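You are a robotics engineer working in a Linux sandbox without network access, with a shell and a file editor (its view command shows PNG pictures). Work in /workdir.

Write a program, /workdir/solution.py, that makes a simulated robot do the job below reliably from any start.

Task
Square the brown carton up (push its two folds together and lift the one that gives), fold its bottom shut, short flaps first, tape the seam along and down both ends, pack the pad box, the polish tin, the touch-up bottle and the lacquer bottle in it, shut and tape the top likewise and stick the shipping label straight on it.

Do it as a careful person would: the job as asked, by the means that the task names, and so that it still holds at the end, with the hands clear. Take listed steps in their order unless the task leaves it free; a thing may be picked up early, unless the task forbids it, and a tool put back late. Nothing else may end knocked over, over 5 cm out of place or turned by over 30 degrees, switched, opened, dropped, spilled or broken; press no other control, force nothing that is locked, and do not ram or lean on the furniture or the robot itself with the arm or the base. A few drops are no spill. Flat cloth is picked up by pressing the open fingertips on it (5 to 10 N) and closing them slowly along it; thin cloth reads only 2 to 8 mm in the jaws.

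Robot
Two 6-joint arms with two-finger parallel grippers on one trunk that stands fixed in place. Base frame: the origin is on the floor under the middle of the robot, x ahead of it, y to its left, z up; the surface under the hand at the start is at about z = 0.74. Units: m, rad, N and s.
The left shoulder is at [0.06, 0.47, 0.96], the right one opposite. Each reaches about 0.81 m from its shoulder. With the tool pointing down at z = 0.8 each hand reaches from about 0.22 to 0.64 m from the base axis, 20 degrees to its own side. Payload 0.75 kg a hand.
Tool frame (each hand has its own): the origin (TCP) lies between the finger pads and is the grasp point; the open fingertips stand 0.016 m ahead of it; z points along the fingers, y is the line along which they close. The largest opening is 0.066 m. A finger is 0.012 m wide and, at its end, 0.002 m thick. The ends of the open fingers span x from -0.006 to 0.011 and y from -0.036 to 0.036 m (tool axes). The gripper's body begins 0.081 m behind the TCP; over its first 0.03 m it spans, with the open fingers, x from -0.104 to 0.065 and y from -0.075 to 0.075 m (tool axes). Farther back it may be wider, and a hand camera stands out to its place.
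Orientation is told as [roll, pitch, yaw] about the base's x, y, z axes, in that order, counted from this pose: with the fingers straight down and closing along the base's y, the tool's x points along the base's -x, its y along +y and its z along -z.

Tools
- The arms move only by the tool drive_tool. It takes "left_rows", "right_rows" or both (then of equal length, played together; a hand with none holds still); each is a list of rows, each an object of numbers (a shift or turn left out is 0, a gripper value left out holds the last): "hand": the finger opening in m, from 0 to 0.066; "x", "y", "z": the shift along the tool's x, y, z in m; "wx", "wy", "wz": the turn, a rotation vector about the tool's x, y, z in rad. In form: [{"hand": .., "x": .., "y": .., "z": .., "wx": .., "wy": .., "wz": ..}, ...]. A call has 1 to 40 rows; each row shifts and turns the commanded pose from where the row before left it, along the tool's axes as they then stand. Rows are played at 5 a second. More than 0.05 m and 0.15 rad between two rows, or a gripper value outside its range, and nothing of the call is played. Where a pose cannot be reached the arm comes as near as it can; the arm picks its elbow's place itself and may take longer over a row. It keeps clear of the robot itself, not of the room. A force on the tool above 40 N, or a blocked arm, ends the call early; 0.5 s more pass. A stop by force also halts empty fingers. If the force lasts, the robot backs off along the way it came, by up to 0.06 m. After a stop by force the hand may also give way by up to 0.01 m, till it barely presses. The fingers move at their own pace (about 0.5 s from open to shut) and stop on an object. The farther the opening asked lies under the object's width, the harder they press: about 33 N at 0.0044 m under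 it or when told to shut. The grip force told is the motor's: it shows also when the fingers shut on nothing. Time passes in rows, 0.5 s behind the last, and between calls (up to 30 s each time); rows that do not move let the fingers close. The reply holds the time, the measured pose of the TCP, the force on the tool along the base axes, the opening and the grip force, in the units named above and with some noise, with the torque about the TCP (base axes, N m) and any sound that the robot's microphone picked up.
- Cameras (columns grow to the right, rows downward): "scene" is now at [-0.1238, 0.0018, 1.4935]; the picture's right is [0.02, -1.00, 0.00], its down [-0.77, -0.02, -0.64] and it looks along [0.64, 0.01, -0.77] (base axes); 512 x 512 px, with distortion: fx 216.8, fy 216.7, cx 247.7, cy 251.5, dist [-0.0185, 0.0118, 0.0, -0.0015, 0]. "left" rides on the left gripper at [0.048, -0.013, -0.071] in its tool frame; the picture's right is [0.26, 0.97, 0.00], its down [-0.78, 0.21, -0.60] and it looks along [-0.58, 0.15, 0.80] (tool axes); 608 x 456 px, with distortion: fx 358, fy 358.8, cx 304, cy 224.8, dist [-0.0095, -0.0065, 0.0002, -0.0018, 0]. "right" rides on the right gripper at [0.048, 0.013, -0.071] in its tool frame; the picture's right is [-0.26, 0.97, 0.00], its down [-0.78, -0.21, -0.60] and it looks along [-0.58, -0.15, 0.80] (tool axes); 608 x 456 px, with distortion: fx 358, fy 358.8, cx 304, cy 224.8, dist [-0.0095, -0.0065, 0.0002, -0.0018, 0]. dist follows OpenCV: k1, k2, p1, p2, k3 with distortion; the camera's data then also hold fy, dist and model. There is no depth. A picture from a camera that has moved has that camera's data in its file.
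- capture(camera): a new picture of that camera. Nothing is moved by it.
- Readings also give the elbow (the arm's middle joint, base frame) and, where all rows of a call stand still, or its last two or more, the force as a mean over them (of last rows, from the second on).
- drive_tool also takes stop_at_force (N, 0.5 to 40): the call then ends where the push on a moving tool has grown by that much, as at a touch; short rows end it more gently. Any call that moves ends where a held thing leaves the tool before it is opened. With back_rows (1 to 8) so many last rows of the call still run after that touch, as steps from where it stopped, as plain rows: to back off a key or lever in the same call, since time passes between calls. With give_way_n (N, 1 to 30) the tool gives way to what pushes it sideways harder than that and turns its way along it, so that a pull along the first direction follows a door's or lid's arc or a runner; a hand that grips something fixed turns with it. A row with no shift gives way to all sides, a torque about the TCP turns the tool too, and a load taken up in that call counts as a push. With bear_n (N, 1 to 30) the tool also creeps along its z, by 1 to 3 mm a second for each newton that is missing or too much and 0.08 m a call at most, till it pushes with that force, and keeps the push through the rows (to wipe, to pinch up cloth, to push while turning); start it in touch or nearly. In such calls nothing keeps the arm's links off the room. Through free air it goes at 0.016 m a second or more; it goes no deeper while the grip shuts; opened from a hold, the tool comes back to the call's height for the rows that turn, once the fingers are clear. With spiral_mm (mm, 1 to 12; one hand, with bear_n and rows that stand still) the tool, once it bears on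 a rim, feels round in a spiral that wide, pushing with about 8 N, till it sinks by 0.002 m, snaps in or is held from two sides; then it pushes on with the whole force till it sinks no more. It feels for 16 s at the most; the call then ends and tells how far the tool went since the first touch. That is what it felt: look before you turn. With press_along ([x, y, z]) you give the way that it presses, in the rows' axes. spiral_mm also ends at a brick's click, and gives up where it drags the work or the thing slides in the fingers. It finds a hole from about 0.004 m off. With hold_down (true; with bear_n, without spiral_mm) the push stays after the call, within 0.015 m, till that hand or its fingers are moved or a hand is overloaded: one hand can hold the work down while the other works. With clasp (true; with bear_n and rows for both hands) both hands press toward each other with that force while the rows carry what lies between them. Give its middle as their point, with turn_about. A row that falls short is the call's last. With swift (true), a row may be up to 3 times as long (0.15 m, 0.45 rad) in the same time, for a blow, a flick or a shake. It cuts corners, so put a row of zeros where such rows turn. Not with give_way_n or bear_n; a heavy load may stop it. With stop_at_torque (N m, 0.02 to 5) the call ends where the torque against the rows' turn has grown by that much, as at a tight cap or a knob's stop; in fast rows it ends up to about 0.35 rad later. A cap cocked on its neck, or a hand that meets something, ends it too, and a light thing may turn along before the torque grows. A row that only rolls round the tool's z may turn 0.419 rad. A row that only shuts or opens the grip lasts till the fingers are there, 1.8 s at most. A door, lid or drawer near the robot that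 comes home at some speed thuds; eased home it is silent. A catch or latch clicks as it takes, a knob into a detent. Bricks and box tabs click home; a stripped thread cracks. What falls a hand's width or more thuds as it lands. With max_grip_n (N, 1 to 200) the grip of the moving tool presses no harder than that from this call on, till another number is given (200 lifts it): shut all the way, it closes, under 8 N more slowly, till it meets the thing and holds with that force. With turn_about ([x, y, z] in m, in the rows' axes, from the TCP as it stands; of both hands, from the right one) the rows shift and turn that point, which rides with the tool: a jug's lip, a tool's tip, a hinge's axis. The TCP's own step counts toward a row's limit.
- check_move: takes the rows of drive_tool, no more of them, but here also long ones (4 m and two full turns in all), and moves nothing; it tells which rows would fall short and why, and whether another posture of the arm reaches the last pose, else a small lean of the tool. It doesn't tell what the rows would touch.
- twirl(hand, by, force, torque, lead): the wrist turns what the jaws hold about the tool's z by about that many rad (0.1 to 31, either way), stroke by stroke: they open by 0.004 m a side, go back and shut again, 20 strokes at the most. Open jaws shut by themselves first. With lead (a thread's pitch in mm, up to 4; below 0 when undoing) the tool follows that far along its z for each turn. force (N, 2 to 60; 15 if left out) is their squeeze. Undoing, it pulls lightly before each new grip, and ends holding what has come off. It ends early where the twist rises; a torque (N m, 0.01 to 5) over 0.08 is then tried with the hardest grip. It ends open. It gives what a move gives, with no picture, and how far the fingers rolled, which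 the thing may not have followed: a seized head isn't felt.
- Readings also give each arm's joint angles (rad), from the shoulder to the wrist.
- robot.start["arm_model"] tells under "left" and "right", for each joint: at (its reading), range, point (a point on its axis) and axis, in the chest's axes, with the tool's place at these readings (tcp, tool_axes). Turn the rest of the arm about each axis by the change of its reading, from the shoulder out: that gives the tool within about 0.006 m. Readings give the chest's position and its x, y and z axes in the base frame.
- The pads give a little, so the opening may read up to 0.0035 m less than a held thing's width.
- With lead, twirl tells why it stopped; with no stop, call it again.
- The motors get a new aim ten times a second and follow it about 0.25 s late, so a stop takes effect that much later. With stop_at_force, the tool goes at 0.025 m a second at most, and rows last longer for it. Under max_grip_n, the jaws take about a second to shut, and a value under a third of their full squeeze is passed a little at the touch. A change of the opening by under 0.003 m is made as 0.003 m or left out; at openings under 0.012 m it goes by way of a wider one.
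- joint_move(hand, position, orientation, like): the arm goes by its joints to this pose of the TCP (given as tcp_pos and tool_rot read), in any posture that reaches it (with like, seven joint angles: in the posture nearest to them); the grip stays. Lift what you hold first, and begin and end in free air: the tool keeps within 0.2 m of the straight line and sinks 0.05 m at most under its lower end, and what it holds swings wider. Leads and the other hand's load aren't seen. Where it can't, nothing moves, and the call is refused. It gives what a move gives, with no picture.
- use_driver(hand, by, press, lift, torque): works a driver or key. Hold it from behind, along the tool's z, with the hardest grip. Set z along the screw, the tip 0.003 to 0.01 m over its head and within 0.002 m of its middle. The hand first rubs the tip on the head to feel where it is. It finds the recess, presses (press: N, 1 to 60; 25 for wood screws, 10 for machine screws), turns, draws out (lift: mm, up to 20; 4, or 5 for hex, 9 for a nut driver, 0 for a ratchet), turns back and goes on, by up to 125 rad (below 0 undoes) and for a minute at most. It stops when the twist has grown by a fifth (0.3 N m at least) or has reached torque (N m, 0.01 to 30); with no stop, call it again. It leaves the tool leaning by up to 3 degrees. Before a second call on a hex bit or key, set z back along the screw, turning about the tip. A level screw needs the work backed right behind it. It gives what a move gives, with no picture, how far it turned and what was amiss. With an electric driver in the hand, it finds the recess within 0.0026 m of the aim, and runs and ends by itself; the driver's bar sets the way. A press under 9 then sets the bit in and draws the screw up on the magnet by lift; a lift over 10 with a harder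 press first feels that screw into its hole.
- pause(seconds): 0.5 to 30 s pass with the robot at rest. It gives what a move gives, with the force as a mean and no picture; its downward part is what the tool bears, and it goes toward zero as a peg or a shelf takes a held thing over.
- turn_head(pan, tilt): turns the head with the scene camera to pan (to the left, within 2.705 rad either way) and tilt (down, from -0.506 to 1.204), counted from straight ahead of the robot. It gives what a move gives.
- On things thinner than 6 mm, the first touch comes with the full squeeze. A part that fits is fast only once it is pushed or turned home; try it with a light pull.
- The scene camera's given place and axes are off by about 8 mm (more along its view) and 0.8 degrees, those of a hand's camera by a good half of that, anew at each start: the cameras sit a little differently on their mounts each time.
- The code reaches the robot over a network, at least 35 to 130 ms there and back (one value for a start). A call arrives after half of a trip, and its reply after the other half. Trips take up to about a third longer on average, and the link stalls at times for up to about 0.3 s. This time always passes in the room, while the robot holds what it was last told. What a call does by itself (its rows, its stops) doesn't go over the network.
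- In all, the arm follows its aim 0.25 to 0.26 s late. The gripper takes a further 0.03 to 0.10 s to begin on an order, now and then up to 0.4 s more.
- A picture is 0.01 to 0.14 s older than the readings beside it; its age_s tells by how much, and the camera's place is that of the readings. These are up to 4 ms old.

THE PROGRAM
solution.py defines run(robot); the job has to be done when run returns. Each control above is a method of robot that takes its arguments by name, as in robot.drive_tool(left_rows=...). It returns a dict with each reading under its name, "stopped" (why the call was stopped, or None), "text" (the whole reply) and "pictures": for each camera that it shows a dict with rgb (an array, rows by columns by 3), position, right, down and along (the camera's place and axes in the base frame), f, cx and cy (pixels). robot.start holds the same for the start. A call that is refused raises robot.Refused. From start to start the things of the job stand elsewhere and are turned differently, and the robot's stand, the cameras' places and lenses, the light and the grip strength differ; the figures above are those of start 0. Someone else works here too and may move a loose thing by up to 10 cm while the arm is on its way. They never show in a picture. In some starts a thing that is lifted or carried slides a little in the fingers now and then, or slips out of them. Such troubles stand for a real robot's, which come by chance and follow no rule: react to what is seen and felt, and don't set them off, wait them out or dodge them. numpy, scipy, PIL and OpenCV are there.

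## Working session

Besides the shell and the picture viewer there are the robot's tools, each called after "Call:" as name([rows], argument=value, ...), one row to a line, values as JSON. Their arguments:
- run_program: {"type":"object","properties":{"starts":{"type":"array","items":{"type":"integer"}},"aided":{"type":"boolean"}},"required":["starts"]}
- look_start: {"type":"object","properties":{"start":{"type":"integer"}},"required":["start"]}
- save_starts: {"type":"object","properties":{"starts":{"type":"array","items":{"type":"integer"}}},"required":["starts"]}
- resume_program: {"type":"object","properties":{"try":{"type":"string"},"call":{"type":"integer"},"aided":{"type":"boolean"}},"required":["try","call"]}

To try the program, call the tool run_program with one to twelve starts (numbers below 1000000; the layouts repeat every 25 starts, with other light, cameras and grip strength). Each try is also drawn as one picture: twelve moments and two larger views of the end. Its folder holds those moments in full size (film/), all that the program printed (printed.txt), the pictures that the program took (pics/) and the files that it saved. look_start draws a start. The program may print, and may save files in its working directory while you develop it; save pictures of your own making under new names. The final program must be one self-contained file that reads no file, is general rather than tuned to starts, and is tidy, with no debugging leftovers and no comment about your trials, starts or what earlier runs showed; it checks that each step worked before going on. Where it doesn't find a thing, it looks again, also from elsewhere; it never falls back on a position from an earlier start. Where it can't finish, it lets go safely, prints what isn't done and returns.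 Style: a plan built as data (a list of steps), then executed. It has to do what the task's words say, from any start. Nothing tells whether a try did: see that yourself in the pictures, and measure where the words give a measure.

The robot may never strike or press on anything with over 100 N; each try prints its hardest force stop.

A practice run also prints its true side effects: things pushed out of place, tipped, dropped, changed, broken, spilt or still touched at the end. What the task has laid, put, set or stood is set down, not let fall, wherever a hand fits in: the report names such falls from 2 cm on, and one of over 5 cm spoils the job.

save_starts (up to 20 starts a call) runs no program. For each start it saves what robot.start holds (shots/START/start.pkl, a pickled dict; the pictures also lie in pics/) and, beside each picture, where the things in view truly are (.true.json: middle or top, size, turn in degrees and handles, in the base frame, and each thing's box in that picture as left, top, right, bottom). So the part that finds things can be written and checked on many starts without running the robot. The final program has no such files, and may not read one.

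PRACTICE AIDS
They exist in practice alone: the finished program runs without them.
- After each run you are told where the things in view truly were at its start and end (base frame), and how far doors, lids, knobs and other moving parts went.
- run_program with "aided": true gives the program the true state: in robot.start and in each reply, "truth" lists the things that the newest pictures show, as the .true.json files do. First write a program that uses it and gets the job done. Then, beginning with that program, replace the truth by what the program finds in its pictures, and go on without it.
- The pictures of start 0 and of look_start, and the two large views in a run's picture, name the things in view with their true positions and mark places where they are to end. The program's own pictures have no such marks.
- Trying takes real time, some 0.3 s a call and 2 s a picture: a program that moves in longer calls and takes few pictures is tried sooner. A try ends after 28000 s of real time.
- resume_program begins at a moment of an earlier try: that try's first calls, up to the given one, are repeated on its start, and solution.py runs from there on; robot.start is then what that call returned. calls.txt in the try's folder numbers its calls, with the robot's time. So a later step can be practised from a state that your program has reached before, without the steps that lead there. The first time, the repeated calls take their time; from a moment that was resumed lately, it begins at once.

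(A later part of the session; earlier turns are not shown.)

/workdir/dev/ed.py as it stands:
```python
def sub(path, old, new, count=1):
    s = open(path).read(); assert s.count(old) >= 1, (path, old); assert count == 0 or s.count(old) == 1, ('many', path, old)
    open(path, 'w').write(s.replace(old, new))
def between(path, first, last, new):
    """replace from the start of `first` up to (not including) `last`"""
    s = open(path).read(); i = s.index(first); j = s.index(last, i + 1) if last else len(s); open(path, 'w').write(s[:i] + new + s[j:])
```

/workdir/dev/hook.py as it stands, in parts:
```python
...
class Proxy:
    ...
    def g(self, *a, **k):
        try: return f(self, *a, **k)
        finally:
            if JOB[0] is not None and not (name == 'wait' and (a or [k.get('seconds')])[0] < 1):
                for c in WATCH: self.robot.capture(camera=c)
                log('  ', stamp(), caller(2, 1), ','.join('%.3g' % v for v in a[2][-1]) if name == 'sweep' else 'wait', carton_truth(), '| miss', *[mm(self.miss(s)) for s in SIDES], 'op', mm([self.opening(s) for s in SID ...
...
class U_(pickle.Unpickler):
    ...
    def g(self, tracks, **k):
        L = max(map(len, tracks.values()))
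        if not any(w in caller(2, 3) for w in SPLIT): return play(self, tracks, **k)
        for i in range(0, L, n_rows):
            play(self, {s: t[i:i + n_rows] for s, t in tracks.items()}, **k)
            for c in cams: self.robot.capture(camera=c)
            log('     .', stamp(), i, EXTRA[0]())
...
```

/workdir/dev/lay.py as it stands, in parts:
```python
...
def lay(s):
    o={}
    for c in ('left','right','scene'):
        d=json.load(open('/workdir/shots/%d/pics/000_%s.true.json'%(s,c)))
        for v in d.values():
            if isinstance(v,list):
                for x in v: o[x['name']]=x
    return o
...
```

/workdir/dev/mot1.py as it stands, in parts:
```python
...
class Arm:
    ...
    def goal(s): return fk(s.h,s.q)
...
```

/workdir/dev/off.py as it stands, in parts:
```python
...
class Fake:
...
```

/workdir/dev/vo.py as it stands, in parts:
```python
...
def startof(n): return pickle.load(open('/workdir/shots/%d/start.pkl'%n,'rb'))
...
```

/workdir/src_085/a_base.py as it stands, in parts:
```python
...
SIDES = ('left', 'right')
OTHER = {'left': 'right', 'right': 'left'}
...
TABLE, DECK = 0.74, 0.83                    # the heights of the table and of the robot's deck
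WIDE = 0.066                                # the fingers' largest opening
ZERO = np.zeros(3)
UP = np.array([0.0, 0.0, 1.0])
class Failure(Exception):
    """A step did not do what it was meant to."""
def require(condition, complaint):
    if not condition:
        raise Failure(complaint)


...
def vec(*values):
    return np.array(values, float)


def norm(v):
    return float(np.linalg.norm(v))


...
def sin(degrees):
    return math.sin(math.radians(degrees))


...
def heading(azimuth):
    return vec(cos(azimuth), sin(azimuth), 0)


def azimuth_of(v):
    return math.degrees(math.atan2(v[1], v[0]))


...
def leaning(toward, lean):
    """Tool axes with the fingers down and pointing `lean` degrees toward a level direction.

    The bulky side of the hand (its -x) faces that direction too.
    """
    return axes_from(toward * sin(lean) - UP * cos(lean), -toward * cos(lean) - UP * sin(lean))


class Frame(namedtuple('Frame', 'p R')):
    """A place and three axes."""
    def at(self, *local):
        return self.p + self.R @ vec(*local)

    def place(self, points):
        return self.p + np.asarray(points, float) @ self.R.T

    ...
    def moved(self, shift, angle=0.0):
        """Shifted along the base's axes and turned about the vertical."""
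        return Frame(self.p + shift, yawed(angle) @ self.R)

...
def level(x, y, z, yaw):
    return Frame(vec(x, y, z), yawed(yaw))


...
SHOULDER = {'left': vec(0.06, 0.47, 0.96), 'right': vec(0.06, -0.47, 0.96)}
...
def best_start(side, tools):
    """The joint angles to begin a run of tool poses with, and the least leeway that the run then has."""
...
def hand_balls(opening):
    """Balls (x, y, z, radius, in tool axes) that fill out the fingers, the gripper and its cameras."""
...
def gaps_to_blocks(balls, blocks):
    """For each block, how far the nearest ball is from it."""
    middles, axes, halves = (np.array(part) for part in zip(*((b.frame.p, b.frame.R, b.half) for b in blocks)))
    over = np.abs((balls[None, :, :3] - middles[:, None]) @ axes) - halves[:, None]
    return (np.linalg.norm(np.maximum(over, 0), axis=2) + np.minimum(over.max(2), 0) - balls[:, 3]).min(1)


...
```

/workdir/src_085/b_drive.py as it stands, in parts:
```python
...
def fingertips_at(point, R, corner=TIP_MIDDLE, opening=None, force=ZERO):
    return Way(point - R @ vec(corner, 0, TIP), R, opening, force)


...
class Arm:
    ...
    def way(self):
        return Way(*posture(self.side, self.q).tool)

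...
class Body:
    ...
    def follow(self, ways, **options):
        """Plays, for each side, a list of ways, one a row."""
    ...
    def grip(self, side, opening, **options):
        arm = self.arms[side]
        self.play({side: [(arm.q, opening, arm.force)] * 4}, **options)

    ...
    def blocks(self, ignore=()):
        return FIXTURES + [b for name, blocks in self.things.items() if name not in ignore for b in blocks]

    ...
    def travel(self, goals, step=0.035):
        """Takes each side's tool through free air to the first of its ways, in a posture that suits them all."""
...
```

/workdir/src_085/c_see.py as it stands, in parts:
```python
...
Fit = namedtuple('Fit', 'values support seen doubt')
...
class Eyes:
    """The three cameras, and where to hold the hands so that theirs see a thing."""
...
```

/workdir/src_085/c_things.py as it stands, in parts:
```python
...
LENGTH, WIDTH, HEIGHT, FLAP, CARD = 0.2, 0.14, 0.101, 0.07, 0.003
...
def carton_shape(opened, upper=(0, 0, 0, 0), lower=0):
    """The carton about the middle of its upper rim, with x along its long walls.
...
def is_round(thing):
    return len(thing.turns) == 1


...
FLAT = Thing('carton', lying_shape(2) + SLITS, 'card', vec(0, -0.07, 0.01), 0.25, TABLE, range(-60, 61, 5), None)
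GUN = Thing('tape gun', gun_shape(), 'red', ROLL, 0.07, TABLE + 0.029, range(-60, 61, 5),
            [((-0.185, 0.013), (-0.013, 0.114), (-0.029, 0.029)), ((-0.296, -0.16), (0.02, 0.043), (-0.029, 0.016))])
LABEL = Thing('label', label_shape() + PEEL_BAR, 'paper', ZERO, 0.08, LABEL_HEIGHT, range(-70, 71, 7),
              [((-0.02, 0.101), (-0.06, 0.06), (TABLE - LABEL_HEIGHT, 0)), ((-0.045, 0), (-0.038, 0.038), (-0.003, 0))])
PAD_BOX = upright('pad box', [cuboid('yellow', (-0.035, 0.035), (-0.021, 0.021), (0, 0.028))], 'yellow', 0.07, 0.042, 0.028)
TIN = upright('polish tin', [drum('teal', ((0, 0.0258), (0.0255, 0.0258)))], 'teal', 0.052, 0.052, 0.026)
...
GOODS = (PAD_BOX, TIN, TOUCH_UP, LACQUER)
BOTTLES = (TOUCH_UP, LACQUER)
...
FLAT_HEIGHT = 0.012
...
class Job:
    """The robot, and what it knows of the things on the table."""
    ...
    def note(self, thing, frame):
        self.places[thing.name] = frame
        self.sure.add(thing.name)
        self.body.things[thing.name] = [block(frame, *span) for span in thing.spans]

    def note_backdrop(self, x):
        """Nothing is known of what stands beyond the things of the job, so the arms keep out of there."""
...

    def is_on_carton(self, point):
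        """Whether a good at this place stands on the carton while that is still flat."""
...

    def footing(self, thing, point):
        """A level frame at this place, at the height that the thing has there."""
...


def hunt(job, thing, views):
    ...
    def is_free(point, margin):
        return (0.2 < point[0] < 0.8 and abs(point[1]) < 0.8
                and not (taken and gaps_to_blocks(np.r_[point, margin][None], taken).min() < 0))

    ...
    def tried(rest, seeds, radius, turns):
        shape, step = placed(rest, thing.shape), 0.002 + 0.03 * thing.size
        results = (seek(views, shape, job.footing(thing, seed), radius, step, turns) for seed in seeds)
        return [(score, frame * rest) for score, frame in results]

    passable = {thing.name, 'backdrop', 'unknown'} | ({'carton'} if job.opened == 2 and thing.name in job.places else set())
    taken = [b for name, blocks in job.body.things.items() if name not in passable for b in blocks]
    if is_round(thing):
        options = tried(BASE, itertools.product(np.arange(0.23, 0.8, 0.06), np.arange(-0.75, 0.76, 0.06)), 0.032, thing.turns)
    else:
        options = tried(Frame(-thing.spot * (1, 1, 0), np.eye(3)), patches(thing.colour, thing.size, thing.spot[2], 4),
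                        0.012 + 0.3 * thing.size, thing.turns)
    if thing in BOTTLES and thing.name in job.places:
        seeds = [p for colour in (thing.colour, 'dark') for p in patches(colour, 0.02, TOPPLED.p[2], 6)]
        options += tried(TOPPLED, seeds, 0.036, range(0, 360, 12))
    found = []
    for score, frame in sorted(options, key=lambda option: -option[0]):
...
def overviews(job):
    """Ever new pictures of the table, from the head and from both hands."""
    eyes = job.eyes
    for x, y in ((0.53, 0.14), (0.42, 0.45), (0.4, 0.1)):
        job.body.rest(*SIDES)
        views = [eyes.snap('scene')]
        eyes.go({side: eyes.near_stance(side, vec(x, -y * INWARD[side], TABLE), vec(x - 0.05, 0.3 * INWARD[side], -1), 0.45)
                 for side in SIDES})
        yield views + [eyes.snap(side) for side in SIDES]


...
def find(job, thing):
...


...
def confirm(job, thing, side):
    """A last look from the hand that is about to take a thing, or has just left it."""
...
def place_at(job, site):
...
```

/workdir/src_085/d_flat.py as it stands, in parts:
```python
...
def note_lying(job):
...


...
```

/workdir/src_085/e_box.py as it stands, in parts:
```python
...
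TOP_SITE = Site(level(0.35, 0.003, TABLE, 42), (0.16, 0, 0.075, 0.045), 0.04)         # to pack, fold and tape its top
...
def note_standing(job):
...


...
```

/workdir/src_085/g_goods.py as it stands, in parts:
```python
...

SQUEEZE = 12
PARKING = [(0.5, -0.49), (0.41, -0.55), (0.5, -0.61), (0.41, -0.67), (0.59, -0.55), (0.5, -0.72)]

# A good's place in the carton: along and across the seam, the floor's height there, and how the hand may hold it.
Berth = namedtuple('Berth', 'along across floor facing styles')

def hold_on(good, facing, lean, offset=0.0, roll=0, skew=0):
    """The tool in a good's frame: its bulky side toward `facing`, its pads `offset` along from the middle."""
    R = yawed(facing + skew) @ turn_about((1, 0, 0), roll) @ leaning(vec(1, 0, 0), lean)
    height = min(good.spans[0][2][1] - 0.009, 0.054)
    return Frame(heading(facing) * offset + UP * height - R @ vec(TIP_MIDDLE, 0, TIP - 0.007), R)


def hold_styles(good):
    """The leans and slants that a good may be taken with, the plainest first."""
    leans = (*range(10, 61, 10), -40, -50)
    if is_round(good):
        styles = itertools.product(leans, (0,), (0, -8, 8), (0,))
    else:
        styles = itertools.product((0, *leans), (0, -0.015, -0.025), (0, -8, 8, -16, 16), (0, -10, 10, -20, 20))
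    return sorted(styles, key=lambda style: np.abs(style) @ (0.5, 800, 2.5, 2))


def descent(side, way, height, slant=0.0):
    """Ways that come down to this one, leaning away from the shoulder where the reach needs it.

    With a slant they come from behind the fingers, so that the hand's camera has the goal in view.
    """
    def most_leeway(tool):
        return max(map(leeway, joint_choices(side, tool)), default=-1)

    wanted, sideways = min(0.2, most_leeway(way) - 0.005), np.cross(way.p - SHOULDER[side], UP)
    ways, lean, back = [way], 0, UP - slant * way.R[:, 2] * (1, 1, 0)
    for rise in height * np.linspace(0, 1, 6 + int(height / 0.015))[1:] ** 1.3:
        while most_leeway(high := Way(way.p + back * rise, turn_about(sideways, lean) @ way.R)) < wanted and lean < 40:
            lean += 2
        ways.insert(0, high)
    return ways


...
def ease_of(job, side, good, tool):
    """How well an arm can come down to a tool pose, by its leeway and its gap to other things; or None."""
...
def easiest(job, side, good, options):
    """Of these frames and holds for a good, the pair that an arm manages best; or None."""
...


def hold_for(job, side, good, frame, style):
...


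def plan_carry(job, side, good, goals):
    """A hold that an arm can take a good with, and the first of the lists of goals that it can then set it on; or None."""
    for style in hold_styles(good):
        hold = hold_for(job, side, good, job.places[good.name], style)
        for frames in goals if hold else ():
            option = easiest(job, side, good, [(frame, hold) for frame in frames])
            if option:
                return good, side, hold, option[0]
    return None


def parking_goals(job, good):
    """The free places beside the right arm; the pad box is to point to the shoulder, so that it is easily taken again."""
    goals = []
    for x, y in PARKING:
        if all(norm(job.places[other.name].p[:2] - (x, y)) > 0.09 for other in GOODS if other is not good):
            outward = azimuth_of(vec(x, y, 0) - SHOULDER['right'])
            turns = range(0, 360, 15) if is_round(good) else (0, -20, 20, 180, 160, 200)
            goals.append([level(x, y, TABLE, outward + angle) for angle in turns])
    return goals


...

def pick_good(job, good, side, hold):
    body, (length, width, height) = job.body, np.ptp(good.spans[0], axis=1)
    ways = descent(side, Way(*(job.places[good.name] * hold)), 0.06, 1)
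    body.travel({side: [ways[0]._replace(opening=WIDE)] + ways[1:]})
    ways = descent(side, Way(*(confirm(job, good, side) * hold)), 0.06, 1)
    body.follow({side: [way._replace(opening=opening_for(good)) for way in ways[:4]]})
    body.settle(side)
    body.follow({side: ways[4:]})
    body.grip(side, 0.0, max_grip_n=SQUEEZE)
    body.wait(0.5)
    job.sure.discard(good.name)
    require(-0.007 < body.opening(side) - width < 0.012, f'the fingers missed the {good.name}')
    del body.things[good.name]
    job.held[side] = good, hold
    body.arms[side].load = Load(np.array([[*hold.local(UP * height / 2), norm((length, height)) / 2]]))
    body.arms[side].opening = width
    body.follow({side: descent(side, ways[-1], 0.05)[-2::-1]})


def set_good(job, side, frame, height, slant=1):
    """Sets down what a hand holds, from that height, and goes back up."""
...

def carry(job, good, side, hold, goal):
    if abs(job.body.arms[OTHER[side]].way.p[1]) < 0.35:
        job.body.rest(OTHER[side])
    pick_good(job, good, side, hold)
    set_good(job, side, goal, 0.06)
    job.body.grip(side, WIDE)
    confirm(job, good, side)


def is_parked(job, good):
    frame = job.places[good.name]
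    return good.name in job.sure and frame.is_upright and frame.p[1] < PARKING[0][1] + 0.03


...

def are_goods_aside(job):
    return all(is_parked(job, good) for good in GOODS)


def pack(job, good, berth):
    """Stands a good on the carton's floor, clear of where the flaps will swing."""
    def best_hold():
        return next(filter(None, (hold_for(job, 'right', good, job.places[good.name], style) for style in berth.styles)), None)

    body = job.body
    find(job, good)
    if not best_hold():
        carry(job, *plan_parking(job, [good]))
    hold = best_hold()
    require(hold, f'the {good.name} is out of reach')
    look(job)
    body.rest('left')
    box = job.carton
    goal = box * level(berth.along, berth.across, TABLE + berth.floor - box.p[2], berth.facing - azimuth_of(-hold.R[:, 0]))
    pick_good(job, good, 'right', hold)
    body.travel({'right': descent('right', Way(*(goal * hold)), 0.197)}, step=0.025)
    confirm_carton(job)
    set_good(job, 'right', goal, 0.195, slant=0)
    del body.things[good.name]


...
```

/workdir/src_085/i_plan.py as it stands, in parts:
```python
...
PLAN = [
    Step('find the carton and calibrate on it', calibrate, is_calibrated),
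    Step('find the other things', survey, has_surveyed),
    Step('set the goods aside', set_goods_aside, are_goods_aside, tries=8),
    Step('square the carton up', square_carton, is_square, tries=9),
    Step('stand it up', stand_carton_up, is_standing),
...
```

```bash
cd /workdir && cat > /tmp/e1.py <<'EOF'
exec(open('dev/ed.py').read())
G='src/g_goods.py'
between(G,'SQUEEZE = 12','# A good\'s place','''SQUEEZE = 12
PARKING = [(-3, 0.5), (-16, 0.5), (-29, 0.5), (-42, 0.5), (-10, 0.38), (-36, 0.38)]     # from the right shoulder: azimuth, distance
SHOVE = 0.07

''')
sub(G,"height = min(good.spans[0][2][1] - 0.009, 0.054)","height = min(good.spans[0][2][1] - 0.009, 0.054 - 0.012 * sin(lean) ** 2)")
between(G,'def hold_styles','def descent','''def hold_styles(good, frame):
    """The leans and slants that a good may be taken with, the plainest first."""
    leans = 10, 20, 30, 40, 48, 54
    if not frame.is_upright:
        styles = itertools.product([way * lean for lean in range(40, 141, 10) for way in (1, -1)], (0,), (0, -8, 8), (0,))
    elif is_round(good):
        styles = itertools.product((*leans, 60, -40, -50), (0,), (0, -8, 8), (0,))
    else:
        styles = itertools.product((0, *leans, -40), (0, -0.015, -0.025), (0, -8, 8, -16, 16), (0, -10, 10, -20, 20))
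    plainest = vec(0 if frame.is_upright else 90, 0, 0, 0)
    return sorted(styles, key=lambda style: np.abs(np.abs(style) - plainest) @ (0.5, 800, 2.5, 2))


''')
sub(G,"""    for style in hold_styles(good):
        hold = hold_for(job, side, good, job.places[good.name], style)""","""    frame = job.places[good.name]
    for style in hold_styles(good, frame):
        hold = hold_for(job, side, good, frame, style)""")
sub(G,"easiest(job, side, good, [(frame, hold) for frame in frames])","easiest(job, side, good, [(goal, hold) for goal in frames])")
between(G,'def parking_goals','def pick_good','''def parking_goals(job, good, rest):
    """The free places beside the right arm. The pad box, or a fallen bottle's foot, is to point away from the shoulder."""
    taken = [job.places[other.name].p for other in GOODS if other is not good or job.places[good.name].is_upright]
    turns = range(140, 221, 20) if rest is TOPPLED else range(0, 360, 15) if is_round(good) else (0, -20, 20, 180, 160, 200)
    spots = [level(*(SHOULDER['right'] + heading(azimuth) * distance)[:2], TABLE, azimuth) for azimuth, distance in PARKING]
    return [[spot * level(0, 0, 0, angle) * rest for angle in turns]
            for spot in spots if all(norm(point - spot.p) > 0.085 for point in taken)]


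def relay_goals(job, good, rest):
    """Places on the flat carton from where the right arm can take a good on."""
    if job.opened > 2 or job.is_on_carton(job.places[good.name].p):
        return []
    spots = [job.carton * level(x, y, FLAT_HEIGHT, 0) for x, y in ((0.02, -0.12), (0.07, -0.15), (-0.03, -0.1))]
    goals = [[spot * level(0, 0, 0, angle) * rest for angle in range(0, 360, 15)] for spot in spots]
    return [[frame for frame in frames if is_round(good) or hold_for(job, 'right', good, frame, (30,))] for frames in goals]


def plan_shove(job, good):
    """An arm, and the ways on which its shut fingers can push a good toward a shoulder; or None."""
    body, middle = job.body, job.footing(good, job.places[good.name].at(*good.spot)).p + UP * 0.011
    others = body.blocks((good.name, 'backdrop'))[1:]
    for target, swerve, side, lean in itertools.product(SIDES[::-1], (0, -25, 25), SIDES, range(10, 55, 4)):
        push = heading(azimuth_of(SHOULDER[target] - middle) + swerve)
        at_middle = fingertips_at(middle, leaning(heading(azimuth_of(middle - SHOULDER[side])), lean), opening=0.0)
        fingers = np.c_[Frame(*at_middle[:2]).place(hand_balls(0)[:, :3]), hand_balls(0)[:, 3]]
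        back = next(back for back in np.arange(0, 1, 0.005)
                    if gaps_to_blocks(fingers - np.r_[push * back, 0], body.things[good.name]).min() > 0.005)
        ways = [at_middle._replace(p=at_middle.p + push * (gone - back)) for gone in np.linspace(0, SHOVE, 12)]
        if (gaps_to_blocks(np.r_[middle + push * SHOVE, 0.035][None], others).min() > 0 and best_start(side, ways)[1] > 0.03
                and all(ease_of(job, side, good, Frame(*way[:2])) for way in ways[::11])):
            return good, side, ways
    return None


''')
between(G,'def carry','def are_goods_aside','''def make_room_for(job, side):
    if abs(job.body.arms[OTHER[side]].way.p[1]) < 0.35:
        job.body.rest(OTHER[side])


def carry(job, good, side, hold, goal):
    make_room_for(job, side)
    pick_good(job, good, side, hold)
    set_good(job, side, goal, 0.06)
    job.body.grip(side, WIDE)
    confirm(job, good, side)


def shove(job, good, side, ways):
    body, down = job.body, descent(side, ways[0], 0.06, 1)
    make_room_for(job, side)
    body.travel({side: [down[0]._replace(opening=WIDE)] + down[1:] + ways})
    confirm(job, good, side)
    body.grip(side, 0.0)
    job.sure.discard(good.name)
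    body.follow({side: down[1:] + ways[1:] + descent(side, ways[-3], 0.06)[::-1]})
    body.grip(side, WIDE)
    job.note(good, job.places[good.name].moved(ways[-2].p - ways[0].p))
    find(job, good)


def move_toward_parking(job, goods):
    """Moves one of these goods on.

    What the right arm cannot reach, the left one hands on by way of the flat carton. A fallen bottle that cannot be
    stood up as it lies is first laid handier, and what neither hand can take is shoved nearer.
    """
    carries = (plan_carry(job, side, good, goals(job, good, rest))
               for rest in (BASE, TOPPLED) for side, goals in (('right', parking_goals), ('left', relay_goals))
               for good in goods if rest is BASE or not job.places[good.name].is_upright)
    for action, plans in ((carry, carries), (shove, (plan_shove(job, good) for good in goods))):
        for plan in filter(None, plans):
            return action(job, *plan)
    raise Failure(f'the {goods[0].name} is out of reach')


def is_parked(job, good):
    frame = job.places[good.name]
    return good.name in job.sure and frame.is_upright and frame.p[1] < SHOULDER['right'][1] + 0.01


def set_goods_aside(job):
    """Clears the middle of the table."""
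    for good in GOODS:
        if good.name not in job.sure:
            find(job, good)
    for _ in range(3 * len(GOODS)):
        if waiting := [good for good in GOODS if not is_parked(job, good)]:
            move_toward_parking(job, sorted(waiting, key=lambda good: norm(job.places[good.name].p - SHOULDER['right'])))


''')
between(G,"    body = job.body\n    find(job, good)\n    if not best_hold()","    require(hold, f'the {good.name} is out of reach')","""    def distance(other):
        return norm(job.places[other.name].p - job.places[good.name].p)

    body = job.body
    find(job, good)
    for _ in range(3):
        if not best_hold():
            move_toward_parking(job, sorted((g for g in GOODS if g.name in body.things and distance(g) < 0.1), key=distance))
    hold = best_hold()
""")
C='src/c_things.py'
sub(C,"abs(point[1]) < 0.8","-0.95 < point[1] < 0.8")
sub(C,"np.arange(-0.75, 0.76, 0.06)","np.arange(-0.93, 0.76, 0.06)")
sub(C,"for x, y in ((0.53, 0.14), (0.42, 0.45), (0.4, 0.1)):","for x, y in ((0.53, 0.14), (0.45, 0.6), (0.4, 0.3)):")
EOF
python3 /tmp/e1.py && cat src/c_see.py
```

```text
# ---------------------------------------------------------------- pictures

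def ramp(values, low, high):
    return np.clip((values - low) / (high - low), 0, 1)


def camera_frame(picture):
    u, _, v = np.linalg.svd(np.c_[picture['right'], picture['down'], picture['along']])
    return Frame(vec(*picture['position']), u @ v)


def nudged(frame, change):
    """A frame turned by the first three numbers and shifted by the last three, in its own axes."""
    return frame * Frame(change[3:], turn(change[:3]))


HUES = {'card': (33, 7, 0.33), 'amber': (30, 10, 0.55), 'red': (359, 12, 0.55), 'yellow': (46, 6, 0.62),
        'teal': (196, 10, 0.42)}                    # hue, its tolerance, saturation


class View:
    """One picture, with the camera's true place and the parts of it that the robot hides."""

    def __init__(self, eyes, camera, picture):
        body = eyes.body
        self.camera = camera
        self.focus, self.centre = vec(picture['f'], picture['fy']), vec(picture['cx'], picture['cy'])
        self.distortion = vec(*picture['dist'])
        self.given = camera_frame(picture)
        self.joints = {side: arm.read_joints(body.reply) for side, arm in body.arms.items()}
        self.openings = {side: body.opening(side) for side in SIDES}
        if camera in SIDES:
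            self.mount = eyes.mounts[camera]
            self.joints[camera] = joints_near(camera, self.given * self.mount.inverse, self.joints[camera])
        self.misreadings = {side: misreading(side, q) for side, q in self.joints.items()}
        self.read_colours(picture['rgb'])
        self.align(eyes.errors)

    def joints_with(self, side, errors):
        return self.joints[side] + self.misreadings[side] @ errors[6:]

    def frame_with(self, errors):
        """The camera's place, given its mount's six errors and, on a hand, the arm's nine."""
        if self.camera not in SIDES:
            return nudged(self.given, errors)
        return nudged(posture(self.camera, self.joints_with(self.camera, errors)).tool * self.mount, errors[:6])

    def align(self, errors):
        self.frame = self.frame_with(errors[self.camera])
        self.maps = {}
        columns, rows = np.meshgrid(*(np.arange(1.5, count, 4) for count in self.size))
        pixels = np.c_[columns.ravel(), rows.ravel()]
        deck = FIXTURES[1]
        hidden = (np.abs(deck.frame.local(self.on_level(pixels, DECK))) <= deck.half + 0.002)[:, :2].all(1)
        rays = self.rays(pixels)
        for side in SIDES:
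            on_hand = hand_balls(self.openings[side])
            balls = arm_balls(side, self.joints_with(side, errors[side]), on_hand)
            if side == self.camera:
                balls = np.delete(balls, slice(8, len(on_hand)), axis=0)
            middles = self.frame.local(balls[:, :3])
            touch = np.sqrt(np.maximum((middles ** 2).sum(1) - (1.1 * balls[:, 3]) ** 2, 1e-6))
            hidden |= (rays @ middles.T > touch).any(1)
        self.hidden = cv2.resize(hidden.reshape(rows.shape).astype(np.uint8), self.size) > 0

    def project(self, points, frame=None):
        local = (frame or self.frame).local(points)
        flat = np.clip(local[..., :2] / np.maximum(local[..., 2:], 1e-3), -30, 30)
        x, y = flat[..., 0], flat[..., 1]
        k1, k2, p1, p2, _ = self.distortion
        r = np.minimum(x * x + y * y, 2.5)
        gain = 1 + k1 * r + k2 * r * r
        return np.stack([x * gain + 2 * p1 * x * y + p2 * (r + 2 * x * x),
                         y * gain + 2 * p2 * x * y + p1 * (r + 2 * y * y)], -1) * self.focus + self.centre

    def rays(self, pixels):
        """Unit vectors in the camera's axes."""
        lens = np.c_[np.r_[np.diag(self.focus), [(0, 0)]], np.r_[self.centre, 1]]
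        flat = cv2.undistortPoints(np.reshape(pixels, (-1, 1, 2)).astype(float), lens, self.distortion)[:, 0]
        rays = np.c_[flat, np.ones(len(flat))]
        return rays / np.linalg.norm(rays, axis=1, keepdims=True)

    def on_level(self, pixels, z):
        rays = self.rays(pixels) @ self.frame.R.T
        return self.frame.p + rays * (z - self.frame.p[2]) / np.minimum(rays[:, 2:], -1e-3)

    def scale(self, point):
        """Pixels to a metre at a point."""
        return self.focus[0] / max(self.frame.local(point)[2], 0.1)

    def read_colours(self, rgb):
        """Takes out the colour cast, going by the many grey things in view."""
        rgb = cv2.GaussianBlur(rgb.astype(np.float32), (0, 0), 0.6)
        self.glare = ramp(rgb[..., :2].min(2), 235, 253)
        some = rgb[::4, ::4].reshape(-1, 3)
        grey = some[(some.min(1) > 0.76 * some.max(1)) & (some.min(1) > 25) & (some.max(1) < 245)]
        rgb /= np.median(grey / grey.mean(1, keepdims=True), axis=0).astype(np.float32)
        self.hue, saturation, self.value = cv2.split(cv2.cvtColor(rgb, cv2.COLOR_RGB2HSV))
        self.saturation = saturation * self.value / (self.value + 10)
        self.size = self.hue.shape[::-1]

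    def likeness(self, colour):
        """For each pixel, how like that colour it is; not a number where the robot is in the way."""
        if colour not in self.maps:
            if colour in HUES:
                hue, tolerance, saturation = HUES[colour]
                like = ramp(self.saturation, 0.15 * saturation, saturation)
                like *= ramp(-np.abs(wrap(self.hue - hue)), -2 * tolerance, -tolerance)
                if colour == 'yellow':      # it is bright enough to be washed out
                    like = np.maximum(like, self.glare)
            elif colour == 'dark':
                like = -np.log(self.value * (1 + 2 * ramp(self.saturation, 0.15, 0.65)) + 15)
            else:
                like = 1.5 * np.log(self.value * (1 - self.saturation) + 60)
                if colour == 'paper':
                    like = cv2.morphologyEx(like, cv2.MORPH_CLOSE, np.ones((5, 5) if self.camera in SIDES else (3, 3)))
            self.maps[colour] = np.where(self.hidden, np.nan, like).astype(np.float32)
        return self.maps[colour]

    def sample(self, colours, pixels):
        """Each row of `pixels` read in the likeness of its own colour."""
        values = np.empty(pixels.shape[:2], np.float32)
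        for colour in set(colours):
            rows = colours == colour
            values[rows] = cv2.remap(self.likeness(colour), pixels[rows].astype(np.float32), None, cv2.INTER_LINEAR,
                                     borderValue=math.nan)
        return values


# A shape is a list of convex parts. The nearer ones cover the farther, and flat ones lie on top of all others.
Part = namedtuple('Part', 'colour corners is_flat', defaults=(False,))
Fit = namedtuple('Fit', 'values support seen doubt')


def cuboid(colour, xs, ys, zs):
    return Part(colour, np.array(list(itertools.product(xs, ys, zs)), float), len(zs) == 1)


def drum(colour, rings, x=0.0, y=0.0):
    """An upright round part, by the heights and radii of its rings."""
    corners = [(x + r * cos(a), y + r * sin(a), z) for z, r in rings for a in range(0, 360, 15)]
    return Part(colour, np.array(corners), len(rings) == 1)


def placed(frame, shape):
    return [part._replace(corners=frame.place(part.corners)) for part in shape]


def corners_of(shape):
    return np.concatenate([part.corners for part in shape])


class Outline:
    """Points on the edges that a shape shows to a camera, each of them between two of its corners."""

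    def __init__(self, view, shape, frame, spacing):
        corners = corners_of(shape)
        pixels, depths = view.project(corners, frame), frame.local(corners)[:, 2]
        hulls, samples, starts = [], [np.zeros((0, 6))], np.cumsum([0] + [len(part.corners) for part in shape])
        order = sorted(range(len(shape)), key=lambda n: (shape[n].is_flat, -norm(shape[n].corners.mean(0) - frame.p)))
        for layer, number in enumerate(order):
            own = np.arange(starts[number], starts[number + 1])
            first = own[cv2.convexHull(pixels[own].astype(np.float32), returnPoints=False)[:, 0]]
            second = np.roll(first, -1)
            runs = pixels[second] - pixels[first]
            lengths = np.linalg.norm(runs, axis=1) + 1e-6
            if depths[own].min() > 0.015:
                normals, ends = runs[:, ::-1] * (1, -1) / lengths[:, None], np.cumsum(lengths)
                marks = np.arange(spacing / 2, ends[-1], spacing)
                edge = np.searchsorted(ends, marks)
                samples.append(np.c_[first[edge], second[edge], 1 - (ends[edge] - marks) / lengths[edge],
                                     normals[edge], np.full(len(edge), layer)])
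                hulls.append((layer, normals, (normals * pixels[first]).sum(1)))
        samples, colours = np.concatenate(samples), np.array([shape[number].colour for number in order] + [''])
        self.ends, self.shares = samples[:, :2].astype(int), samples[:, 2:3]
        self.normals, layers = samples[:, 3:5], samples[:, 5].astype(int)
        self.colours = colours[layers]
        outside, beside = view.project(self.points(corners), frame) + self.normals, np.full(len(layers), -1)
        for layer, normals, reaches in hulls:
            beside[(outside @ normals.T < reaches).all(1)] = layer
        self.keep((beside < layers) & (colours[beside] != self.colours) & (np.abs(outside - view.centre) < view.size).all(1))

    def keep(self, chosen):
        self.ends, self.shares = self.ends[chosen], self.shares[chosen]
        self.normals, self.colours = self.normals[chosen], self.colours[chosen]

    def points(self, corners):
        return corners[self.ends[:, 0]] * (1 - self.shares) + corners[self.ends[:, 1]] * self.shares

    def match(self, view, pixels, radius):
        """Seeks the picture's edge across each point, keeps the points that have one and returns how many were in sight."""
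        steps = np.arange(-math.ceil(radius) - 3, math.ceil(radius) + 3.1, 0.5)
        profiles = view.sample(self.colours, pixels[:, None] + steps[:, None] * self.normals[:, None])
        taps = np.arange(-2.5, 2.6, 0.5)
        taps *= np.exp(-taps ** 2 / 2)
        falls = np.lib.stride_tricks.sliding_window_view(profiles, len(taps), axis=1) @ (-2 * taps / np.abs(taps).sum())
        steps, middle = steps[5:-5], falls[:, 1:-1]
        in_sight = np.isfinite(falls[:, len(steps) // 2])
        peaks = (middle >= falls[:, :-2]) & (middle > falls[:, 2:]) & (middle > 0.12)
        merits = np.where(peaks, np.minimum(middle, 0.6) * (1 - 0.5 * np.abs(steps[1:-1]) / (radius + 1)), 0)
        best, rows = merits.argmax(1) + 1, np.arange(len(falls))
        before, at, after = (falls[rows, best + i] for i in (-1, 0, 1))
        found = in_sight & (merits.max(1, initial=0) > 0)
        offsets = steps[best] + 0.25 * (after - before) / np.maximum(2 * at - before - after, 1e-6)
        self.targets = ((pixels * self.normals).sum(1) + offsets)[found]
        self.keep(found)
        return in_sight.sum()

    def errors(self, view, corners, frame):
        return (view.project(self.points(corners), frame) * self.normals).sum(1) - self.targets


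def fit(views, model, guess, spread, radii, start=None):
    """The numbers for which `model`, giving a shape and the cameras' places, agrees best with the views.

    They are taken to lie about `spread` from `guess`; edges are sought within each of the `radii` in turn.
    """
    guess, spread = vec(*guess), vec(*spread)
    values = guess if start is None else start
    for radius in radii:
        shape, frames = model(values)
        corners, matches, seen = corners_of(shape), [], 0
        for number, (view, frame) in enumerate(zip(views, frames)):
            outline = Outline(view, shape, frame, 5 if view.camera in SIDES else 2.5)
            reach = max(radius * view.scale(corners.mean(0)), 2)
            seen += outline.match(view, view.project(outline.points(corners), frame), reach)
            matches.append((number, outline, max(reach / 5, 0.7)))

        def misfit(trial):
            trial_shape, trial_frames = model(trial)
            trial_corners = corners_of(trial_shape)
            errors = np.concatenate([outline.errors(views[number], trial_corners, trial_frames[number]) / tolerance
                                     for number, outline, tolerance in matches])
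            return np.r_[np.sign(errors) * np.sqrt(np.log1p(errors ** 2)), 2 * (trial - guess) / spread]

        result = least_squares(misfit, values, x_scale=spread, max_nfev=6, ftol=1e-3)
        values = result.x
    agreeing = (np.abs(result.fun[:-len(guess)]) < 1.3).sum()
    return Fit(values, agreeing / max(seen, 1), seen, 2 * np.sqrt(np.diag(np.linalg.inv(result.jac.T @ result.jac))))


def seek(views, shape, around, radius, step, turns=(0,)):
    """The place near `around`, turned by one of `turns`, where a shape's outline stands out best; with its score."""
    marks = np.arange(-(radius // step), radius // step + 1) * step
    shifts = np.array([(x, y, 0) for x in marks for y in marks])
    size = np.ptp(corners_of(shape), axis=0).max()
    best = -math.inf, around
    for angle in turns:
        frame = around.moved(ZERO, angle)
        parts, total, seen, wanted = placed(frame, shape), np.zeros(len(shifts)), 0, 1
        for view in views:
            scale = view.scale(frame.p)
            outline = Outline(view, parts, view.frame, max(size * scale / 20, 1.5))
            pixels = view.project(outline.points(corners_of(parts))[:, None] + shifts)
            across = outline.normals[:, None] * max(0.8 * step * scale, 1.2)
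            contrast = view.sample(outline.colours, pixels - across) - view.sample(outline.colours, pixels + across)
            total += np.nansum(np.tanh(contrast / 0.25), axis=0)
            seen, wanted = seen + np.isfinite(contrast).sum(0), max(wanted, len(contrast))
        scores = total / (0.5 * wanted + 0.75 * seen)
        if scores.max() > best[0]:
            best = scores.max(), frame.moved(shifts[scores.argmax()])
    return best


def blobs(view, colour, size, z):
    """Where, on a level, the view shows patches of this colour and size; the plainest first."""
    like = view.likeness(colour)
    like = np.where(np.isnan(like), np.nanmedian(like), like)
    width = 0.3 * size * view.scale(view.on_level(view.centre, z)[0])
    patches = cv2.GaussianBlur(like, (0, 0), width) - cv2.GaussianBlur(like, (0, 0), 2.5 * width)
    rows, columns = np.nonzero((patches == cv2.dilate(patches, np.ones((5, 5)))) & (patches > 0.02))
    order = np.argsort(-patches[rows, columns])
    return view.on_level(np.c_[columns, rows][order], z) if len(order) else np.zeros((0, 3))


class Eyes:
    """The three cameras, and where to hold the hands so that theirs see a thing."""

    def __init__(self, body):
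        self.body = body
        self.errors = {'scene': np.zeros(6), 'left': np.zeros(15), 'right': np.zeros(15)}
        self.mounts = {side: arm.read_tool(body.reply).inverse * camera_frame(body.reply['pictures'][side])
                       for side, arm in body.arms.items()}

    def snap(self, camera):
        if not self.body.at_rest:
            self.body.wait(0.6)
        return View(self, camera, self.body.robot.capture(camera=camera)['pictures'][camera])

    def calibrate(self, views, shape, frame):
        """Finds the errors of the joints and the cameras' mounts from views of a known shape near `frame`."""
        def errors_in(values):
            return {'scene': values[3:9], 'left': values[9:24], 'right': values[24:]}

        def model(values):
            errors = errors_in(values)
            return (placed(frame * level(*values[:2], 0, values[2]), shape),
                    [view.frame_with(errors[view.camera]) for view in views])

        values = np.r_[ZERO, self.errors['scene'], self.errors['left'], self.errors['right']]
        on_hand = [0.008] * 3 + [0.005] * 3 + [0.03, 0.01, 0.02, 0.08, 0.08, 0.08] + [0.008, 0.008, 0.004]
        spread = [0.015, 0.015, 3] + [0.012] * 3 + [0.008] * 3 + on_hand * 2
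        for radii in ((0.09, 0.06, 0.045, 0.03), (0.045, 0.03, 0.015, 0.007), (0.015, 0.007, 0.003, 0.002)):
            result = fit(views, model, values * 0, spread, radii, start=values)
            values = result.values
            for view in views:
                view.align(errors_in(values))
        self.errors = errors_in(values)
        for side, arm in self.body.arms.items():
            read, arm.errors = arm.as_read(arm.q), self.errors[side][6:]
            arm.q = arm.as_true(read)
        return frame * level(*values[:2], 0, values[2]), result.support

    def stance(self, side, target, direction, distance):
        """Joint angles from which the camera sees `target` past the fingertips, with a chance roll; or None."""
        body, mount = self.body, self.mounts[side]
        sight = Frame(mount.p, axes_from(mount.R[:, 2] + 0.4 * UP, mount.R[:, 0]))
        tool = Frame(target - unit(direction) * distance, axes_from(direction, body.random.normal(size=3))) * sight.inverse
        q, least = best_start(side, [tool])
        usable = least > 0.12 and q[2] > 0.8 and abs(q[3]) < 1.7 and abs(q[4]) > 0.2 and body.room(side, q, WIDE).min() > 0.035
        return q if usable else None

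    def go(self, stances):
        self.body.travel({side: [Way(*posture(side, q).tool, None if self.body.arms[side].load.balls.size else WIDE)]
                          for side, q in stances.items()})

    def near_stance(self, side, target, direction, distance):
        """A stance that looks about that way, and is not far to go to."""
        arm, found = self.body.arms[side], []
        for spread in np.linspace(0.01, 0.5, 1200):
            q = self.stance(side, target, unit(direction) + self.body.random.normal(0, spread, 3),
                            distance * (1 + self.body.random.uniform(0, 1.5 * spread)))
            if q is not None:
                found.append((np.abs(q - arm.q).max() + abs(q[5]) + 8 * spread, q))
            if len(found) == 12:
                break
        require(found, f'the {side} camera cannot be brought to bear')
        return min(found, key=lambda option: option[0])[1]

    def peer(self, side, target, direction, distance):
        self.go({side: self.near_stance(side, target, direction, distance)})
        return self.snap(side)

    def circle(self, side, target, count):
        """Pictures of one place from postures that differ as much as they can."""
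        random = self.body.random
        options = [q for _ in range(2500) if (q := self.stance(
            side, target, heading(random.uniform(0, 360)) * random.uniform(0, 1) - UP, random.uniform(0.26, 0.38)))
            is not None and q[4] > 0 and abs(q[5]) < 2.4]
        require(len(options) > count, f'the {side} camera cannot be brought to bear')
        options, chosen = np.array(options), [self.body.arms[side].q]
        for _ in range(count):
            apart = np.linalg.norm((options[:, None] - chosen) * (2, 2, 2, 1, 1.5, 0.6), axis=2).min(1)
            chosen.append(options[apart.argmax()])
        views, q, chosen = [], chosen[0], chosen[1:]
        while chosen:
            q = chosen.pop(int(np.abs(np.array(chosen) - q).max(1).argmin()))
            self.go({side: q})
            views.append(self.snap(side))
        return views
```

```bash
cd /workdir && export OMP_NUM_THREADS=1 OPENBLAS_NUM_THREADS=1 && python3 - <<'EOF'
exec(open('dev/ed.py').read())
sub('src/g_goods.py',"""        for plan in filter(None, plans):
            return action(job, *plan)
""","""        if plan := next(filter(None, plans), None):
            action(job, *plan)
            return
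""")
EOF
cat > dev/stress.py <<'EOF'
# offline stress test of goods handling: moved / toppled goods. usage: stress.py MODE n0 n1
import sys
exec(open('/workdir/dev/sim.py').read().split('def simulate')[0])
ORIG={k:globals()[k] for k in('set_good','pick_good','carry','shove')}
def trial(arg):
    mode,seed=arg; n=seed%25; rnd=np.random.default_rng(seed)
    o=lay(n); F=Fake(startof(n)); job=Job(F); b=job.body; info=[]; G=globals(); G.update(ORIG)
    off=vec(*rnd.normal(0,.004,2),0)
    T={g.name:level(*o[g.name]['centre'][:2],TABLE,o[g.name]['yaw']).moved(off) for g in GOODS}
    x=o.get('red tape gun',dict(centre=[.474,.363,.769],yaw=9)); T[GUN.name]=level(*x['centre'],x['yaw'])*level(.1415,-.0505,0,0)
    x=o['shipping label']; T['label']=level(*x['centre'],x['yaw']+90)
    yaw=o['brown carton inside']['yaw']+90; p=vec(*o['brown carton back wall']['centre'])+heading(yaw+90)*.14; job.carton=level(p[0],p[1],TABLE,yaw); job.shape=FLAT.shape; note_lying(job)
    class V: frame=None
    Eyes.snap=lambda s,c:V()
    G['measure']=lambda th,v,g,*a:T[th.name]; G['inspect']=lambda job,th,g:T[th.name]; G['look']=lambda job:0; G['fit']=lambda v,m,g,*a:Fit(vec(*g),.9,100,0)
    def sg(job,side,frame,h,**k): T[job.held[side][0].name]=frame; ORIG['set_good'](job,side,frame,h,**k); F.held[side]=0
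    def pg(job,good,side,hold): F.held[side]=good.spans[0][1][1]*2; ORIG['pick_good'](job,good,side,hold)
    def ca(job,good,side,hold,goal): info.append('%s:%s%d%s'%(good.name[:3],side[0],np.degrees(np.arccos(hold.R[2,2]*-1)),'' if goal.is_upright else 'L')); ORIG['carry'](job,good,side,hold,goal)
    def sh(job,good,side,ways):
        info.append('SHOVE%s%d'%(side[0],azimuth_of(ways[-1].p-ways[0].p))); c=G['confirm']; G['confirm']=lambda *a:0; T[good.name]=T[good.name].moved(ways[-2].p-ways[0].p); ORIG['shove'](job,good,side,ways); G['confirm']=c
    G.update(set_good=sg,pick_good=pg,carry=ca,shove=sh)
    for th in (GUN,LABEL,*GOODS): job.note(th,T[th.name])
    job.note_backdrop(max([T['label'].p[0]+.12]+[T[g.name].p[0]+.045 for g in GOODS]))
    def upset(g,topple):
        for _ in range(300):
            f=T[g.name].moved(heading(rnd.uniform(0,360))*(rnd.uniform(0.03,.06) if topple else rnd.uniform(.06,.1)))
            if topple: f=f.moved(ZERO,rnd.uniform(0,360))*TOPPLED
            c=f.at(0,0,g.spans[0][2][1]/2)
            if gaps_to_blocks(np.r_[c,.04][None],b.blocks([g.name])[1:]).min()>0.003 and c[0]>.22: break
        else: return
        T[g.name]=f; job.note(g,f); info.append('[%s %.2f %.2f y%d l%.2f r%.2f]'%(g.name[:3],*c[:2],azimuth_of(f.R[:,2 if topple else 0]),*(norm((c-SHOULDER[s])[:2]) for s in SIDES)))
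    t0=time.time()
    try:
        b.rest(*SIDES)
        if mode=='pad': upset(PAD_BOX,0)
        if mode=='tin': upset(TIN,0)
        if mode=='top': upset(BOTTLES[seed//25%2],1)
        set_goods_aside(job); require(are_goods_aside(job),'not aside')
        if mode in('plain','ppad','ptop'):
            b.rest(*SIDES); job.stands=True; job.opened=90; job.lower=90; job.flaps=vec(0,-45,0,-45); f=place_at(job,TOP_SITE); job.carton=level(*f.p[:2],TABLE+HEIGHT+.0015,f.yaw); note_standing(job); job.shape=carton_shape(90)
            k=rnd.integers(2)+(2 if mode=='ptop' else 0)
            for i,st in enumerate([s for s in PLAN if s.text.startswith('pack')]):
                if i==k and mode!='plain': upset(GOODS[i],mode=='ptop')
                info.append('P'); st.action(job)
        res=''
    except Failure as f: res='FAIL %s @%s'%(f,'>'.join('%s:%d'%(x.name,x.lineno) for x in traceback.extract_tb(sys.exc_info()[2])[1:-1]))
    return '%3d cpu=%d %s %s'%(seed,time.time()-t0,' '.join(info),res)
if __name__=='__main__':
    from multiprocessing import Pool
    a=sys.argv; seeds=range(int(a[2]),int(a[3])) if a[2].isdigit() else eval(a[2])
    with Pool(2,maxtasksperchild=1) as p:
        for r in p.imap(trial,[(a[1],s) for s in seeds]): print(r,flush=True)
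EOF
time python3 dev/stress.py plain 0 25
```

```text
  0 cpu=3 tou:r9 pol:r9 pad:r19 lac:r39 P P P P 
  1 cpu=3 pol:r9 tou:r9 lac:r9 pad:r54 P P P P 
  2 cpu=3 pol:r9 lac:r9 pad:r19 tou:r29 P P P P 
  3 cpu=4 pol:r29 tou:l29 tou:r19 pad:l21 pad:r29 lac:l39 lac:r19 P P P P 
  4 cpu=3 pol:r9 lac:r9 tou:r19 pad:l48 pad:r19 P P P P 
  5 cpu=3 lac:r9 pol:r9 pad:r39 tou:l9 tou:r9 P P P P 
  6 cpu=3 pol:r9 tou:r9 lac:r9 pad:r18 P P P P 
  7 cpu=3 pol:r9 tou:r9 pad:r15 lac:l29 lac:r9 P P P P 
  8 cpu=3 pad:r39 tou:r9 pol:r29 lac:l29 lac:r9 P P P P 
  9 cpu=3 pad:r0 lac:r9 pol:r9 tou:r19 P P P P 
 10 cpu=3 pad:r7 tou:r9 lac:r9 pol:l19 pol:r9 P P P P 
 11 cpu=3 tou:r9 lac:r9 pol:r19 pad:r39 P P P P 
 12 cpu=3 pol:r9 lac:r9 tou:r9 pad:r19 P P P P 
 13 cpu=3 pad:r0 pol:r9 lac:r19 tou:l9 tou:r19 P P P P 
 14 cpu=3 lac:r9 pad:r0 tou:r9 pol:r9 P P P P 
 15 cpu=3 lac:r9 pol:r19 pad:r19 tou:r39 P P P P 
 16 cpu=4 pad:r0 tou:r29 lac:r39 pol:l39 pol:r19 P P P P 
 17 cpu=4 pol:r9 tou:r9 pad:l33 pad:r0 lac:l9 lac:r9 P P P P 
 18 cpu=3 pad:r0 tou:r9 lac:r9 pol:r9 P P P P 
 19 cpu=3 pol:r9 pad:r19 lac:r19 tou:l9 tou:r9 P P P P 
 20 cpu=3 pol:r9 lac:r9 pad:r9 tou:r29 P P P P 
 21 cpu=3 pad:r0 pol:r9 tou:r9 lac:r59 P P P P 
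 22 cpu=3 tou:r9 pad:r0 lac:r19 pol:r19 P P P P 
 23 cpu=3 tou:r9 pad:r0 lac:r9 pol:l9 pol:r9 P P P P 
 24 cpu=3 pad:r0 tou:r9 lac:r9 pol:l19 pol:r9 P P P P 
real	0m47.232s
user	1m30.149s
sys	0m0.456s
```

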